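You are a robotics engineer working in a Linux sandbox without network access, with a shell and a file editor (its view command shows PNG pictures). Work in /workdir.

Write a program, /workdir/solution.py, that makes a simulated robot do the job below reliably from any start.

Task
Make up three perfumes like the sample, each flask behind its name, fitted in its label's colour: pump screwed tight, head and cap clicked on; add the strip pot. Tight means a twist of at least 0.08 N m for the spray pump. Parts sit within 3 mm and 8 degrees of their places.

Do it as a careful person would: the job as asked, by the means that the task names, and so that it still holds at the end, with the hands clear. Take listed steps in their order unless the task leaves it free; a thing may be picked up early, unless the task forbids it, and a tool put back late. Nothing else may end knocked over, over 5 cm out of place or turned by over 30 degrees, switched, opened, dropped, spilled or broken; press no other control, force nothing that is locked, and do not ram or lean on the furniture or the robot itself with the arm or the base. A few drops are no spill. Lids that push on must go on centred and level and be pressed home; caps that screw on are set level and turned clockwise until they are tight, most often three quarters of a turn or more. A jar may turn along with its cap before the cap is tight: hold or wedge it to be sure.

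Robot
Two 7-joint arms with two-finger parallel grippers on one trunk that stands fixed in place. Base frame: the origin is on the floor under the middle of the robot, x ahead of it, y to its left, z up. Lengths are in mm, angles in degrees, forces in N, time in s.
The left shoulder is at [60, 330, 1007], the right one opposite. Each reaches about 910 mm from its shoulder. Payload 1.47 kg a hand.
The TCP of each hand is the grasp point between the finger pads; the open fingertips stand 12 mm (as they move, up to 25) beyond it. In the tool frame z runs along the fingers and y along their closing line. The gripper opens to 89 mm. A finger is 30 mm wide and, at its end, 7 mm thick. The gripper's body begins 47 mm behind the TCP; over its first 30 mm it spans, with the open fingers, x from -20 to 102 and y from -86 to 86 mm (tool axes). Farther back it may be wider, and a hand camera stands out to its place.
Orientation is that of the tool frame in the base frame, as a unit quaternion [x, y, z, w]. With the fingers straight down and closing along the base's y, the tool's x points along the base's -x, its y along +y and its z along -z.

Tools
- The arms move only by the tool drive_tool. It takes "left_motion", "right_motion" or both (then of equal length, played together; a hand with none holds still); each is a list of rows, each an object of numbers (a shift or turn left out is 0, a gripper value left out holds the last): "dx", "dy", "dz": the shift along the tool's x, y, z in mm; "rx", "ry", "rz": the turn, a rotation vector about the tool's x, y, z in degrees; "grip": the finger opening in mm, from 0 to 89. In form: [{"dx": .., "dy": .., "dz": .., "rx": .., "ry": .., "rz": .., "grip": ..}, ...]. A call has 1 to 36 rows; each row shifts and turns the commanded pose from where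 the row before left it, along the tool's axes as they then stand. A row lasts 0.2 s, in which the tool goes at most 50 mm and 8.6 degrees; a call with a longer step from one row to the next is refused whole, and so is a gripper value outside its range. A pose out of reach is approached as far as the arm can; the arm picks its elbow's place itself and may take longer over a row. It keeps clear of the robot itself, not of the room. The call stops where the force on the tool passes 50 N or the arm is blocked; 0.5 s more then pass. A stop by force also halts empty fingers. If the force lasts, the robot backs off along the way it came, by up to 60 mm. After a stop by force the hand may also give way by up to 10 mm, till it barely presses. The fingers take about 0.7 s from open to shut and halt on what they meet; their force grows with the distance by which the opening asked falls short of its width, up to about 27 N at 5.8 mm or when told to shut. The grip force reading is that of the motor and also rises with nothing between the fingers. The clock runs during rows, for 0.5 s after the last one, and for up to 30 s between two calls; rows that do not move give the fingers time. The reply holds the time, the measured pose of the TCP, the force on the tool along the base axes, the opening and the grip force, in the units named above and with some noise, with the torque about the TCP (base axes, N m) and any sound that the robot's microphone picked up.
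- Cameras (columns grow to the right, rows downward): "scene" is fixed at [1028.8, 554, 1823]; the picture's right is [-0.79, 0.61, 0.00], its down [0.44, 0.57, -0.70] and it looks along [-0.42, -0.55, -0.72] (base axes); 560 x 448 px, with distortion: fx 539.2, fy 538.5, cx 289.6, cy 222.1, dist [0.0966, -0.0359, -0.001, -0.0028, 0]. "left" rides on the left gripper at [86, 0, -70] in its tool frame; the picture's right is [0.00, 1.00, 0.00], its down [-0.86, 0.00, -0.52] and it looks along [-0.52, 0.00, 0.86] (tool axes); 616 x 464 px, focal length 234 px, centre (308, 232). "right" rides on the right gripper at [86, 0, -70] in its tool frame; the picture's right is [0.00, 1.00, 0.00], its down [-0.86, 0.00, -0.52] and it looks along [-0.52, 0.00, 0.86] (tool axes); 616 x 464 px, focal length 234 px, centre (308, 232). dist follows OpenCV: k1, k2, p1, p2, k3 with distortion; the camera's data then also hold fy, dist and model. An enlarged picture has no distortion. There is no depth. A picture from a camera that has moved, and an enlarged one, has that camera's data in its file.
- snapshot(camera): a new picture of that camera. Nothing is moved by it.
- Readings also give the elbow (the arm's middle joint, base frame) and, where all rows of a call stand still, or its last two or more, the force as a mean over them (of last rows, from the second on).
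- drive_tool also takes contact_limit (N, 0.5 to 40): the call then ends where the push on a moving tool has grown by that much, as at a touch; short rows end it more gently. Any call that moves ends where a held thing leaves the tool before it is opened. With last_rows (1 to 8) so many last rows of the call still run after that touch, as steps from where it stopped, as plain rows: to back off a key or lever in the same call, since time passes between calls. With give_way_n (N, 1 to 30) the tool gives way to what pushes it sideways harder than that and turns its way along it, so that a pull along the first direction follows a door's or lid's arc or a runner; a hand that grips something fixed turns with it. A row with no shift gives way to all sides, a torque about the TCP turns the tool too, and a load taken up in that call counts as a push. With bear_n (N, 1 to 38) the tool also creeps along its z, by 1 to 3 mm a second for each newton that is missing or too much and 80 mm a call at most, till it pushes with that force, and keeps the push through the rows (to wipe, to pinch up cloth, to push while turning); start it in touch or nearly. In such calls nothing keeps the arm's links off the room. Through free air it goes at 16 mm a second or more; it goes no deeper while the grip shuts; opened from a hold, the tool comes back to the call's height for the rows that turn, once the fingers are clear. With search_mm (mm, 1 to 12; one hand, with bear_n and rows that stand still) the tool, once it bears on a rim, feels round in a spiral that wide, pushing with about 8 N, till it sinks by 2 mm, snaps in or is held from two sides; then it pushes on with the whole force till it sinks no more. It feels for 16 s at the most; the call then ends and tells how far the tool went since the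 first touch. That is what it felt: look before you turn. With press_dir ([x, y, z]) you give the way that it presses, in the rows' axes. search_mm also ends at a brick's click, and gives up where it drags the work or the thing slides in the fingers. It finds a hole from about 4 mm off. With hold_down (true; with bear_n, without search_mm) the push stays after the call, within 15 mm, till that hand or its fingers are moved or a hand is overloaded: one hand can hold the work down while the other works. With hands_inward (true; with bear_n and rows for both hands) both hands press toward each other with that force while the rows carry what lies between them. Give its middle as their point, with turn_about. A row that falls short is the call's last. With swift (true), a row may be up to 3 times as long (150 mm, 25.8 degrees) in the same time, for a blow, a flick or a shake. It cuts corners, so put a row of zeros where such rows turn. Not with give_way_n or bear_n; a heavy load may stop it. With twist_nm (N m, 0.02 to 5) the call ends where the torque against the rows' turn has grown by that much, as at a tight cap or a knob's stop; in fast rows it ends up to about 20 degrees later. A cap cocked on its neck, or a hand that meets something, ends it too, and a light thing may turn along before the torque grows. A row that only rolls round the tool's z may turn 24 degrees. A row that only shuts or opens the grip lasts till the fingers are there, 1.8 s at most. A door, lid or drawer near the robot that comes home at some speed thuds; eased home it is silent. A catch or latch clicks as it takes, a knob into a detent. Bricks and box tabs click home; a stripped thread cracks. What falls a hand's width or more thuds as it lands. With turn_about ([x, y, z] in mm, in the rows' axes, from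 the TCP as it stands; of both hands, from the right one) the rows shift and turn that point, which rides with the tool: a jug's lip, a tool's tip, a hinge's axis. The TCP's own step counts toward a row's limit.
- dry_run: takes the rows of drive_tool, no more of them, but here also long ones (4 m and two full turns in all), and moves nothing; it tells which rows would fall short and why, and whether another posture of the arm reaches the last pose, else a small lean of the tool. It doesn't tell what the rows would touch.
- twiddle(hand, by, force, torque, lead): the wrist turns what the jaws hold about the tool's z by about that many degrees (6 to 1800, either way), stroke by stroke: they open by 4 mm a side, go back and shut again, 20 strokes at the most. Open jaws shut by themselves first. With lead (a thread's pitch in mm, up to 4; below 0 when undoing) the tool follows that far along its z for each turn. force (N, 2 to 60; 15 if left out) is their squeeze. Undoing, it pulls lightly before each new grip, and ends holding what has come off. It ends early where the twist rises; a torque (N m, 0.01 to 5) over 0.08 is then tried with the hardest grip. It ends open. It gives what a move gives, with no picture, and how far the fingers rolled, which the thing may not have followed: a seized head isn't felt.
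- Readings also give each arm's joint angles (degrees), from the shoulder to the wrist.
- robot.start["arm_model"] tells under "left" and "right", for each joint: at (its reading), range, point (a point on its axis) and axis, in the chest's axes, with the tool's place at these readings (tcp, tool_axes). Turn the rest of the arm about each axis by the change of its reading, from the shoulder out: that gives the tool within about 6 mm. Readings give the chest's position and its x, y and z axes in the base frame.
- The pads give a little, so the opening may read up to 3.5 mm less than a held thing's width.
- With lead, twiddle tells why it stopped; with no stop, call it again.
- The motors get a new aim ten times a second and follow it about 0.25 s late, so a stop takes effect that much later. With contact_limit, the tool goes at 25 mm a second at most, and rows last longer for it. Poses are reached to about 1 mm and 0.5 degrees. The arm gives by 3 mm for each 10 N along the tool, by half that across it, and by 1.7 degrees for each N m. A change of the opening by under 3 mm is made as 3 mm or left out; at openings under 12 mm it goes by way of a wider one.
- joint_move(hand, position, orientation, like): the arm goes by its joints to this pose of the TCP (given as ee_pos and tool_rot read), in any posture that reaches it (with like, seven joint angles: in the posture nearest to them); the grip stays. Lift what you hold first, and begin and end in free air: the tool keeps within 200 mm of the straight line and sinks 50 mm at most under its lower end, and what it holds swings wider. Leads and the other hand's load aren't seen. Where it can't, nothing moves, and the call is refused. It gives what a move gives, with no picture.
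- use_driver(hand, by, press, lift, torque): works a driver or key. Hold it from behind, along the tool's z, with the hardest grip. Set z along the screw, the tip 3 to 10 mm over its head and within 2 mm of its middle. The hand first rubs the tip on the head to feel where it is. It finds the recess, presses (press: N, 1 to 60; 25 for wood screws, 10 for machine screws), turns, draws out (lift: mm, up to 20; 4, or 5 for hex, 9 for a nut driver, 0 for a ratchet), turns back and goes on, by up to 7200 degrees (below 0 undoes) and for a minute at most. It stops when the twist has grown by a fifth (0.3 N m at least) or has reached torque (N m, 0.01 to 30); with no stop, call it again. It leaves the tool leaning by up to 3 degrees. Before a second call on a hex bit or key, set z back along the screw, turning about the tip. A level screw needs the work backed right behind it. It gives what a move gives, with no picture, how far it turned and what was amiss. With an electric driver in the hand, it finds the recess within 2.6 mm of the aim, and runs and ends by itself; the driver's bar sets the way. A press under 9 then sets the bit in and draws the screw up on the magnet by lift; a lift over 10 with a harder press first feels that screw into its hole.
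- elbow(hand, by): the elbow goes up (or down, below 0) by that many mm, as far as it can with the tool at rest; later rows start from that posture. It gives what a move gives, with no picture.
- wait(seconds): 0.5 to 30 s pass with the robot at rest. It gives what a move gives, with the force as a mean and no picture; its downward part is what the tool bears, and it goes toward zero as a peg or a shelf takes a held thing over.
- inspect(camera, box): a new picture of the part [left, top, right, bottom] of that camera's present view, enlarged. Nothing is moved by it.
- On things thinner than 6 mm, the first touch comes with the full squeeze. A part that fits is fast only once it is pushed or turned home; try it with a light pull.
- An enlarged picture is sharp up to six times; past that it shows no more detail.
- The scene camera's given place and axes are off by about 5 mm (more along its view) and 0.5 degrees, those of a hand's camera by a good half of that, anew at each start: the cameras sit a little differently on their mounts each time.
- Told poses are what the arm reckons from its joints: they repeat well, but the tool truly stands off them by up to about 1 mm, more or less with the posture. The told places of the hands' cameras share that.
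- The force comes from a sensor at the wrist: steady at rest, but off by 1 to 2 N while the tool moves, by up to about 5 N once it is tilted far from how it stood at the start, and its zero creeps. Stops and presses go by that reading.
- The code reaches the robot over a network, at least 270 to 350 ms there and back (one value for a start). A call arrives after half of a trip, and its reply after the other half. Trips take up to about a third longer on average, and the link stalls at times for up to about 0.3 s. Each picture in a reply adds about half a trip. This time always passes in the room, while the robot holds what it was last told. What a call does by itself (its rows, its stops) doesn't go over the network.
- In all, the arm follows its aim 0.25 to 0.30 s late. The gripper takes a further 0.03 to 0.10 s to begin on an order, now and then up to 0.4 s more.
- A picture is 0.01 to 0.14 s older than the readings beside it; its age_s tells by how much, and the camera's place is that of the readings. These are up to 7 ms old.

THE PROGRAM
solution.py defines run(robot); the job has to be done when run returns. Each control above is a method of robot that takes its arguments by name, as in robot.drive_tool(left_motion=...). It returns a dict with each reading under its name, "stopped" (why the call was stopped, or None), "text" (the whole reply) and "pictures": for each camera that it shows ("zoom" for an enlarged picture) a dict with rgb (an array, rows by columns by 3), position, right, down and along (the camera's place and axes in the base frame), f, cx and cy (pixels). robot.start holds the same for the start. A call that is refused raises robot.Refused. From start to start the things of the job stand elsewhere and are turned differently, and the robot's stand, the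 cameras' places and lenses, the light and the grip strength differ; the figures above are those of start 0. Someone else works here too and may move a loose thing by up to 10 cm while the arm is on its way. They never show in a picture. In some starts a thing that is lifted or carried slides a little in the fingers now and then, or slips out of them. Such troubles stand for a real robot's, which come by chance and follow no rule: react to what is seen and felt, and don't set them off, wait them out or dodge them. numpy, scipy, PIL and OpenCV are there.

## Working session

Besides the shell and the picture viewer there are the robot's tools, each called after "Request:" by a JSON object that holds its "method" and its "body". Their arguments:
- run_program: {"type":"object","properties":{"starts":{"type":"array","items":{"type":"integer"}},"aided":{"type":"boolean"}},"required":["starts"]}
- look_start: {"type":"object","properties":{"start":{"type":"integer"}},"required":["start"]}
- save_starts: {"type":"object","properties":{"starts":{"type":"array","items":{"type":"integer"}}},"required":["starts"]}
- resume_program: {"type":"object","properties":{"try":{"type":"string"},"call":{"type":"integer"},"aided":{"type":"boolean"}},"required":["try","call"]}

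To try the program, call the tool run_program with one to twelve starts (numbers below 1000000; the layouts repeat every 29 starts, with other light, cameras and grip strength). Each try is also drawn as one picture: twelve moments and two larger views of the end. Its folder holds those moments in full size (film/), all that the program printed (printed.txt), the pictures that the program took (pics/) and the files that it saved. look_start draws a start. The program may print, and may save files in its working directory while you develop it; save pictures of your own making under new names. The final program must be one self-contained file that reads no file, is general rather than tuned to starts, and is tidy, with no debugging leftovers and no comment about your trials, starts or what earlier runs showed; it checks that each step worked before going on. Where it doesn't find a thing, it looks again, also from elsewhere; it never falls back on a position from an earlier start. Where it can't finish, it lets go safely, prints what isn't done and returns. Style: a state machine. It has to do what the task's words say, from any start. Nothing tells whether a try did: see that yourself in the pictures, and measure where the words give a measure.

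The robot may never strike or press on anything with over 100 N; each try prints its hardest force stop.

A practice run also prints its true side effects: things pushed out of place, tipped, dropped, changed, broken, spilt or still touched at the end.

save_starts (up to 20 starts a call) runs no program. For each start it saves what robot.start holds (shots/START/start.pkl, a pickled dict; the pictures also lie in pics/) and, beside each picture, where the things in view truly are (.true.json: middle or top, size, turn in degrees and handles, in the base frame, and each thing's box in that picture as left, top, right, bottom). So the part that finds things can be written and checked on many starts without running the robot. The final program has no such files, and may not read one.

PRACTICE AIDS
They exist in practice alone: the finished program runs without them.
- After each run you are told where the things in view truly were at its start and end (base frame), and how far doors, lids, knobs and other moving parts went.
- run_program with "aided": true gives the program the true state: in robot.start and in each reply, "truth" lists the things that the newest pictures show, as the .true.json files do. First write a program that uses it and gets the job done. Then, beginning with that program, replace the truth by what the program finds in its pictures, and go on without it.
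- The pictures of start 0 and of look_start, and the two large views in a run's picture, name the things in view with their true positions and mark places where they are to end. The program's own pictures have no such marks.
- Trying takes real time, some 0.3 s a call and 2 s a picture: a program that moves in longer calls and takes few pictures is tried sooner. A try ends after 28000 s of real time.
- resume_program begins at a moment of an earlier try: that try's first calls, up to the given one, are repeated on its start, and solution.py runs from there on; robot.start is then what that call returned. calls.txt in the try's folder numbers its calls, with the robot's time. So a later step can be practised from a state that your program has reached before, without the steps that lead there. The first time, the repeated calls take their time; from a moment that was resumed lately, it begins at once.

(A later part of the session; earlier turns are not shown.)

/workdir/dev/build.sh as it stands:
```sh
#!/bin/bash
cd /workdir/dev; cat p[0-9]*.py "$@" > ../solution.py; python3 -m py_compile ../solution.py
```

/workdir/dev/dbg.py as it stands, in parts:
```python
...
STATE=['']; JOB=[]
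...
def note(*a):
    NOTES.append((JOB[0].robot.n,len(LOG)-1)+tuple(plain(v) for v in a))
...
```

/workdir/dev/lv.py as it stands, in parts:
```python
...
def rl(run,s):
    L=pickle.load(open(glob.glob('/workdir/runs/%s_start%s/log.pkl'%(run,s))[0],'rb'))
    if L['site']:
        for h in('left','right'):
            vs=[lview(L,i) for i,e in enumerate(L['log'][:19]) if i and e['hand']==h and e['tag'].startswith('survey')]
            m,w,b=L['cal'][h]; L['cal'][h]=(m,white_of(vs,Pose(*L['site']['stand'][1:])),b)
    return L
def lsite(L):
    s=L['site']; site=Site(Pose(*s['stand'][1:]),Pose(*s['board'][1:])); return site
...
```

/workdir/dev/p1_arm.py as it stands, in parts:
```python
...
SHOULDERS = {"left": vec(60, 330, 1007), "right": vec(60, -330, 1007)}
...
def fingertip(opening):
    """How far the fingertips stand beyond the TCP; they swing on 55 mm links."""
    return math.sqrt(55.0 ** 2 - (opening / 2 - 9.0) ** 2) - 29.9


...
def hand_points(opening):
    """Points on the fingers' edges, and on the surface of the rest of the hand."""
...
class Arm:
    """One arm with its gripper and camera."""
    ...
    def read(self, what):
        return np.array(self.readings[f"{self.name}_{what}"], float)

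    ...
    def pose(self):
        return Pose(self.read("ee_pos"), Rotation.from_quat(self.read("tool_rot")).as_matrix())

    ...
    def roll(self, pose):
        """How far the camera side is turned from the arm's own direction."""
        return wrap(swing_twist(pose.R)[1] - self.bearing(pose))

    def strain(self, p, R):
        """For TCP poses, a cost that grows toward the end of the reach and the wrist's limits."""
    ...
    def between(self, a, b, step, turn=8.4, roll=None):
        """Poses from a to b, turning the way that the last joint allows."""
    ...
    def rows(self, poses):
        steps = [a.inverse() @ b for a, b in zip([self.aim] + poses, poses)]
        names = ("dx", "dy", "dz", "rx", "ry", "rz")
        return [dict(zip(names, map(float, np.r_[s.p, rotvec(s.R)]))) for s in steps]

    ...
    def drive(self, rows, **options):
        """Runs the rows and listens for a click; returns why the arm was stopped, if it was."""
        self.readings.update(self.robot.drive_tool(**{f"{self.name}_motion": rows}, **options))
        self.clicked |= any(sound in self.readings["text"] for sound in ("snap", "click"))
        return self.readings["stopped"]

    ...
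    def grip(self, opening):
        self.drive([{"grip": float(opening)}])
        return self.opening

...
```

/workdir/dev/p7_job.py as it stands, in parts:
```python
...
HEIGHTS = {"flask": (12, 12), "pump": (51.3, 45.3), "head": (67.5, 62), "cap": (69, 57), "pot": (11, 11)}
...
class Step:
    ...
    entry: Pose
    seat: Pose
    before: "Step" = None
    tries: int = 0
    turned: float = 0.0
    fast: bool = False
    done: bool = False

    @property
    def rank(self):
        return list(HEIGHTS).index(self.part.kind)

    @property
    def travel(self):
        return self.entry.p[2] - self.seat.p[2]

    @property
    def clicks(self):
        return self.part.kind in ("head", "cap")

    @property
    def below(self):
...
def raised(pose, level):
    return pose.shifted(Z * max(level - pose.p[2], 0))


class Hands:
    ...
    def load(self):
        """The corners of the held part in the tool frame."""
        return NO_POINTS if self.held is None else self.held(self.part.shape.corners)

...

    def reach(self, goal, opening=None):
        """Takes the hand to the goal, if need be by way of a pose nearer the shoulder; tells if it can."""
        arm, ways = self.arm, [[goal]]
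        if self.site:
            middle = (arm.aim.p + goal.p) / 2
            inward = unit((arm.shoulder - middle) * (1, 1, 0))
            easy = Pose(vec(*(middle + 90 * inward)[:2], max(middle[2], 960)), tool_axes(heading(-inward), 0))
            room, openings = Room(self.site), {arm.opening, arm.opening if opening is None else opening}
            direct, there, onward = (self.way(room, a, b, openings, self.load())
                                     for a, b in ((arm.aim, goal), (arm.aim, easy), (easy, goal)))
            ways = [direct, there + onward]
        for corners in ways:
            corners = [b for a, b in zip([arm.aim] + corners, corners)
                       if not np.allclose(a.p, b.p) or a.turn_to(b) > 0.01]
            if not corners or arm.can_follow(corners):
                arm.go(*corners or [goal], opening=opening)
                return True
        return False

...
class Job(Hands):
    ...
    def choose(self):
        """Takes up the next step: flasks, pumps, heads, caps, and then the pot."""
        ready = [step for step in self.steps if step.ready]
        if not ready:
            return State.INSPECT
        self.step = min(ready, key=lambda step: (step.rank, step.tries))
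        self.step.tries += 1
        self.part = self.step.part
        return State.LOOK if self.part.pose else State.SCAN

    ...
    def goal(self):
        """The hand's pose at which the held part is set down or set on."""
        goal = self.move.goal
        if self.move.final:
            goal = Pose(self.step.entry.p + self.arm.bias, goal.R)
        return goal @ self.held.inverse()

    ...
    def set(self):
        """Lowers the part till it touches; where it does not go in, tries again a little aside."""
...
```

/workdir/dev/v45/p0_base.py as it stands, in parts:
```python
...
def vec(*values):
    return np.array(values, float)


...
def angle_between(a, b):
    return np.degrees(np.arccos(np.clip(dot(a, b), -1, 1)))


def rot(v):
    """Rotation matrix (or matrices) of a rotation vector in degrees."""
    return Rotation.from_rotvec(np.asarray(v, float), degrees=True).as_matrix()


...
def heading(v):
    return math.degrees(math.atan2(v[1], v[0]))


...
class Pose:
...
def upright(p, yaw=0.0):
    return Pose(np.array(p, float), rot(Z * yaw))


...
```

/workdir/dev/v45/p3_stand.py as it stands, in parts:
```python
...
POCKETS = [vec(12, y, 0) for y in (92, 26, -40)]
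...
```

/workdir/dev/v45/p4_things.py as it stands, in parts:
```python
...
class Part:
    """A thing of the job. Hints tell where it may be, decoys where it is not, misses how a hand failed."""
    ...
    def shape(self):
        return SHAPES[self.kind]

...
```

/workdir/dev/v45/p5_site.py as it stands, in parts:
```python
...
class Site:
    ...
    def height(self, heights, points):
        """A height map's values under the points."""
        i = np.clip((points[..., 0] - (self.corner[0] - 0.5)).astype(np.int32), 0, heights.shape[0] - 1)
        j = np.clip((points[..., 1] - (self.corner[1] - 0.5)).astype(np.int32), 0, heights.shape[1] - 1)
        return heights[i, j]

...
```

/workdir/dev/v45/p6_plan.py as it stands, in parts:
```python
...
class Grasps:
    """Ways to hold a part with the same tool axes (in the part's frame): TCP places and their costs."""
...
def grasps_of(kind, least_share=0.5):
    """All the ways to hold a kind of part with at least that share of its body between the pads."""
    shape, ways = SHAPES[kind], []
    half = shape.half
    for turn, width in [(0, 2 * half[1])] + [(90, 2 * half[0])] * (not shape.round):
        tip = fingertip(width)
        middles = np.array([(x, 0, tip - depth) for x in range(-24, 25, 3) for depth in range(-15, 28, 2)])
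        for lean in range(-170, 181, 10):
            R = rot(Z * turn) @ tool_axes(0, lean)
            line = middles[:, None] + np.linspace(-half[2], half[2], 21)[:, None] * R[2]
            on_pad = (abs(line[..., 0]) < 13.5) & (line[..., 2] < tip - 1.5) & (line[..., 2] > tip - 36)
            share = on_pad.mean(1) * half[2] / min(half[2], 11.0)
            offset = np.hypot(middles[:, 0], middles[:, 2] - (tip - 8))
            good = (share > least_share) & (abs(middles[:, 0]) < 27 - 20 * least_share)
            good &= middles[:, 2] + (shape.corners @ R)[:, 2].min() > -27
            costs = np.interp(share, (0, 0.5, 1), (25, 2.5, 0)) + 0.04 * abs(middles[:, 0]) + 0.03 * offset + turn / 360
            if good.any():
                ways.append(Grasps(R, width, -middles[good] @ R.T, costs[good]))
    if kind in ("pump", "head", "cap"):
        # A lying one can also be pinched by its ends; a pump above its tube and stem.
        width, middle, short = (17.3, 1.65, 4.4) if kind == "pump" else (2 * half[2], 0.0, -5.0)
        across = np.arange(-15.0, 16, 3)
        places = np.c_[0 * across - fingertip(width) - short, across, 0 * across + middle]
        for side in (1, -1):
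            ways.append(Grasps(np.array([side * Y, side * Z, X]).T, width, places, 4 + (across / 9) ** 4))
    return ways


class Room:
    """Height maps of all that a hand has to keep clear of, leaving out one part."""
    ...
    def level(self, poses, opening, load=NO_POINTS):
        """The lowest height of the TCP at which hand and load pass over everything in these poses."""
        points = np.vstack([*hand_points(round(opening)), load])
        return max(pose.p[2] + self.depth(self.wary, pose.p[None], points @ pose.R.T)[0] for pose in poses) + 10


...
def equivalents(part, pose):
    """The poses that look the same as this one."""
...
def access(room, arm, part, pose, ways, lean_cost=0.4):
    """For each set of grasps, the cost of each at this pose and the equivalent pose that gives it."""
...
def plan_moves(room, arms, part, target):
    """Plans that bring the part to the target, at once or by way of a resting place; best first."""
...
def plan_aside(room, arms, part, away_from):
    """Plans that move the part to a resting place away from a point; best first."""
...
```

View /workdir/v/m.png

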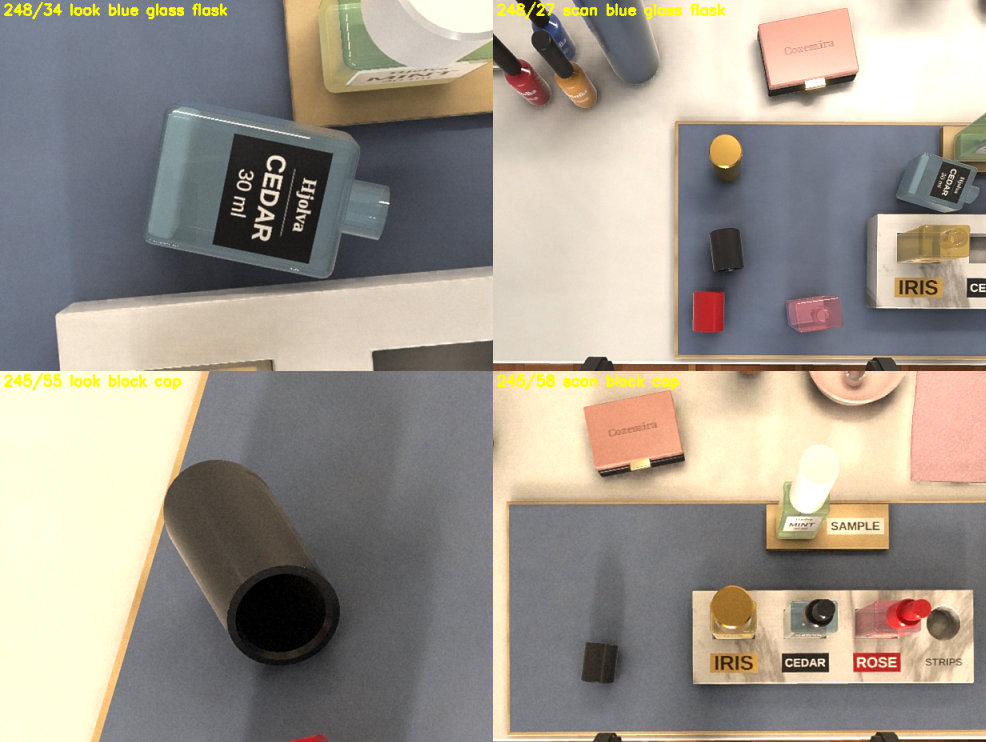

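```bash
cd /workdir/dev; mkdir -p v46; cp p[0-9]*.py v46/
python3 - <<'E'
def rep(a,b):
    global s
    assert s.count(a)==1,(a,s.count(a))
    s=s.replace(a,b)
s=open('p6_plan.py').read()
rep('''    if kind in ("pump", "head", "cap"):
        # A lying one can also be pinched by its ends; a pump above its tube and stem.
        width, middle, short = (17.3, 1.65, 4.4) if kind == "pump" else (2 * half[2], 0.0, -5.0)
        across = np.arange(-15.0, 16, 3)
        places = np.c_[0 * across - fingertip(width) - short, across, 0 * across + middle]
        for side in (1, -1):
            ways.append(Grasps(np.array([side * Y, side * Z, X]).T, width, places, 4 + (across / 9) ** 4))
''','''    if kind != "pot":
        # A lying one can also be pinched by its ends; a pump above its tube and stem.
        width, middle, short = {"pump": (17.3, 1.65, 4.4), "flask": (63, 5.5, -7)}.get(kind, (2 * half[2], 0, -5))
        across = np.arange(-15.0, 16, 3)
        places = np.c_[0 * across - fingertip(width) - short, across, 0 * across + middle]
        for side, turn in itertools.product((1, -1), rot([0 * Z] + [90 * Z] * (not shape.round))):
            R = turn @ np.array([side * Y, side * Z, X]).T
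            ways.append(Grasps(R, width, places @ turn.T, 4 + (across / 9) ** 4))
''')
open('p6_plan.py','w').write(s)
s=open('p7_job.py').read()
rep('''    def reach(self, goal, opening=None):
        """Takes the hand to the goal, if need be by way of a pose nearer the shoulder; tells if it can."""
''','''    def low_way(self, room, goal):
        """The corners of a way that lifts the load no sooner than need be, so that it cannot fall far."""
        path = [self.arm.aim] + self.arm.between(self.arm.aim, goal, 12)
        levels = np.maximum.accumulate([room.level([pose], self.arm.opening, self.load()) for pose in path])
        k = np.argmax(np.arange(len(path)) * (levels[-1] - levels))
        foot = Pose(vec(*path[k].p[:2], max(levels[k], path[0].p[2])), path[k].R)
        return [raised(path[0], levels[k]), foot, raised(foot, levels[-1]), raised(goal, levels[-1]), goal]

    def reach(self, goal, opening=None):
        """Takes the hand to the goal, if need be by way of a pose nearer the shoulder; tells if it can."""
''')
rep('''            ways = [direct, there + onward]
''','''            ways = ([self.low_way(room, goal)] if self.held else []) + [direct, there + onward]
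''')
rep('''        """Takes up the next step: flasks, pumps, heads, caps, and then the pot."""''',
'''        """Takes up the next step: flasks, pumps, heads, caps, and then the pot; of each kind, the farthest first."""''')
rep('''(step.rank, step.tries))''','''(step.rank, step.tries, -step.distance))''')
rep('''    @property
    def clicks(self):''','''    @property
    def distance(self):
        return np.linalg.norm(self.part.pose.p - self.seat.p) if self.part.pose else 0.0

    @property
    def clicks(self):''')
open('p7_job.py','w').write(s)
E
./build.sh dbg.py; cat off.py | head -30
cat > t40.py <<'E'
from lv import *
import time
# t40.py run start name : plans for a part with the site as at the end
L=rl(*sys.argv[1:3]); site=lsite(L)
site.parts=[Part(k,p,n,q and Pose(*q[1:])) for k,p,n,q in L['site']['parts']]
class R: start=pickle.load(open(sorted(glob.glob('/workdir/shots/*/start.pkl'))[0],'rb'))
arms=[Arm(R,n,dict(R.start)) for n in SHOULDERS]
part=[p for p in site.parts if p.name==sys.argv[3]][0]
for n in sys.argv[4:]:
    for p in site.parts:
        if n in p.name and p is not part: p.pose=None
print(part.pose.p,part.pose.R.round(2).tolist())
room=Room(site,part)
for f in (lambda:plan_moves(room,arms,part,site.stand@upright(POCKETS[1]+Z*HEIGHTS[part.kind][0])),lambda:plan_aside(room,arms,part,part.pose.p)):
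    t=time.time(); P=f(); print(len(P),'%.1fs'%(time.time()-t))
    for v in P[:3]:
        g=lambda h:'%d/%d'%(angle_between(h.R[:,2],-Z),v.arm.roll(h))
        print('  %s%.1f %s>%s w%d'%(v.arm.name[0],v.cost,g(v.start@v.grasp),g(v.goal@v.grasp),v.width),v.final,v.goal.p.round())
E
python3 t40.py 034 248 'blue glass flask' pump head cap pot
```

```text
import glob,pickle,sys,time,os
src=''.join(open(f).read() for f in sorted(glob.glob('/workdir/dev/'+os.environ.get('V','.')+'/p[0-9]*.py')))
note=lambda *a:None
exec(compile(src,'sol','exec'))
np.set_printoptions(precision=2,suppress=True,linewidth=160)
def load(d):
    return pickle.load(open(d+'/log.pkl','rb'))
def mkview(e,mount=np.zeros(6),white=np.full(3,170.)):
    h=e['hand']; r=e['read']
    v=View(e['pic'],Pose(np.array(r[h+'_ee_pos']),Rotation.from_quat(r[h+'_tool_rot']).as_matrix()),r[h+'_opening'],mount,white); v.rgb=e['pic']['rgb']; return v
DIRS=sorted(glob.glob('/workdir/runs/015*'))+['/workdir/runs/014_start4']

def views(d,sel=lambda e:True):
    cal=pickle.load(open('/workdir/dev/cal.pkl','rb')); out=[]
    for i,e in enumerate(load(d)['log']):
        if sel(e):
            m,p,yaw,w=cal[d,e['hand']]; v=mkview(e,m,w); v.tag=e['tag']; v.truth=e['truth']; v.stand=upright(p,yaw); v.hand=e['hand']; v.i=i; out.append(v)
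    return out
def D(s): return [d for d in DIRS if d.endswith('start%d'%s)][0]
def sheet(ims,cols,sc=1.0,name='m'):
    h=max(i.shape[0] for i in ims); w=max(i.shape[1] for i in ims)
    ims=[cv2.resize(cv2.copyMakeBorder(np.ascontiguousarray(i),0,h-i.shape[0],0,w-i.shape[1],0),None,fx=sc,fy=sc,interpolation=cv2.INTER_AREA) for i in ims]
    while len(ims)%cols: ims.append(np.zeros_like(ims[0]))
    cv2.imwrite('/workdir/v/%s.png'%name,np.vstack([np.hstack(ims[i:i+cols]) for i in range(0,len(ims),cols)])[...,::-1])
[713.63 -25.79 781.04] [[0.0, 0.96, -0.28], [-0.0, -0.28, -0.96], [-1.0, 0.0, 0.0]]
0 13.5s
0 17.4s
```

```bash
cd /workdir/dev; cat > t41.py <<'E'
exec(open('t40.py').read().split("room=Room")[0])
ways=grasps_of(part.kind)[-4:]
for drop in ([],['yellow'],['sample'],['yellow','sample','pink']):
    keep={p:p.pose for p in site.parts}
    for p in site.parts:
        if any(d in p.name for d in drop): p.pose=None
    room=Room(site,part)
    print(drop,[[round(c.min(),1) for c,_ in access(room,a,part,part.pose,ways)] for a in arms])
    if not drop:
      for e in equivalents(part,part.pose):
        for g in ways:
            h=e@Pose(g.places[5],g.R)
            if h.R[2,2]<-0.9:
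                f,r=[h(x) for x in hand_points(round(g.width+8))]
                bad=lambda P:P[site.height(room.tight,P)>P[:,2]]
                print(' yaw',heading(h.R[:,0]),h.p,[a.strain(h.p,h.R) for a in arms],'fingers',bad(f)[:2],'rest',bad(r)[:3])
    for p in site.parts: p.pose=keep[p]
E
python3 t41.py 034 248 'blue glass flask' pump head cap pot
```

```text
[713.63 -25.79 781.04] [[0.0, 0.96, -0.28], [-0.0, -0.28, -0.96], [-1.0, 0.0, 0.0]]
[] [[np.float64(inf), np.float64(inf), np.float64(inf), np.float64(inf)], [np.float64(inf), np.float64(inf), np.float64(inf), np.float64(inf)]]
 yaw -16.46326583623933 [712.07 -31.06 794.33] [array(inf), array(inf)] fingers [[687.14 -60.71 786.05]
 [687.15 -60.72 781.05]] rest [[743.67 -58.07 862.86]
 [743.67 -58.08 852.36]
 [754.7  -61.33 862.87]]
 yaw 163.53673416376068 [712.07 -31.06 794.33] [array(inf), array(inf)] fingers [[687.14 -60.71 786.05]
 [687.15 -60.72 781.05]] rest []
['yellow'] [[np.float64(inf), np.float64(inf), np.float64(inf), np.float64(inf)], [np.float64(inf), np.float64(inf), np.float64(inf), np.float64(inf)]]
['sample'] [[np.float64(inf), np.float64(inf), np.float64(inf), np.float64(inf)], [np.float64(inf), np.float64(inf), np.float64(inf), np.float64(inf)]]
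['yellow', 'sample', 'pink'] [[np.float64(inf), np.float64(inf), np.float64(inf), np.float64(inf)], [np.float64(inf), np.float64(inf), np.float64(inf), np.float64(inf)]]
```

```bash
cd /workdir/dev; sed -i 's|rot(\[0 \* Z\] + \[90 \* Z\] \* (not shape.round))|rot(np.outer(range(0, 1 if shape.round else 180, 15), Z))|; s|"flask": (63, 5.5, -7)|"flask": (63, 5.5, -5)|' p6_plan.py; grep -n "for side, turn" p6_plan.py; python3 t40.py 034 248 'blue glass flask' pump head cap pot;  python3 t40.py 034 248 'blue glass flask' pump head cap pot yellow
```

```text
41:        for side, turn in itertools.product((1, -1), rot(np.outer(range(0, 1 if shape.round else 180, 15), Z))):
[713.63 -25.79 781.04] [[0.0, 0.96, -0.28], [-0.0, -0.28, -0.96], [-1.0, 0.0, 0.0]]
24 16.0s
  l14.2 15/13>15/-16 w63 False [722. 164. 781.]
  l14.7 15/13>14/-49 w63 False [724. 162. 781.]
  l15.0 15/13>14/-42 w63 False [624. 112. 781.]
66 19.3s
  r8.3 15/-44>15/-41 w63 False [619. 115. 781.]
  r8.3 15/-44>15/-8 w63 False [617. 114. 781.]
  r8.3 15/-44>15/23 w63 False [615. 112. 781.]
[713.63 -25.79 781.04] [[0.0, 0.96, -0.28], [-0.0, -0.28, -0.96], [-1.0, 0.0, 0.0]]
26 15.8s
  l14.2 15/13>15/-16 w63 False [722. 164. 781.]
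  l14.7 15/13>14/-49 w63 False [724. 162. 781.]
  l14.9 15/13>15/-9 w63 False [622. 114. 781.]
132 19.4s
  r8.3 15/-44>15/-41 w63 False [619. 115. 781.]
  r8.3 15/-44>15/-8 w63 False [617. 114. 781.]
  r8.3 15/-44>15/23 w63 False [615. 112. 781.]
```

```bash
cd /workdir/dev; cat > drop2.py <<'E'

def inject(job):
    import random
    globals()['MAX_TRIES']=6
    globals()['print']=lambda *a,**k: __import__('builtins').print(*a) if str(a[0]).startswith(('not done','done','calls')) or 'Traceback' in str(a[0]) or 'File' in str(a[0]) else note('PRINT',str(a[0]))
    rng=random.Random(int(abs(job.readings['left_ee_pos'][0]*10+job.readings['right_ee_pos'][1]*1000))); seen=set()
    for arm in job.arms:
        def follow(poses,opening=None,arm=arm,f=arm.follow,**kw):
            if STATE[0].startswith('carry') and job.held is not None and len(poses)>3 and job.part not in seen:
                seen.add(job.part)
                if rng.random()<0.45:
                    n=rng.randrange(2,min(len(poses),33)); rows=arm.rows(poses[:n+2]); rows[n-1]['grip']=min(arm.opening+12,88.)
                    arm.drive(rows); arm.grip(0); arm.aim=arm.pose
                    note('INJECTED',job.part.name,n,len(poses),(poses[n-1]@job.held).p.round()); return 'injected'
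            return f(poses,opening,**kw)
        arm.follow=follow
E
./build.sh dbg.py drop2.py
```

```text
(no output)
```

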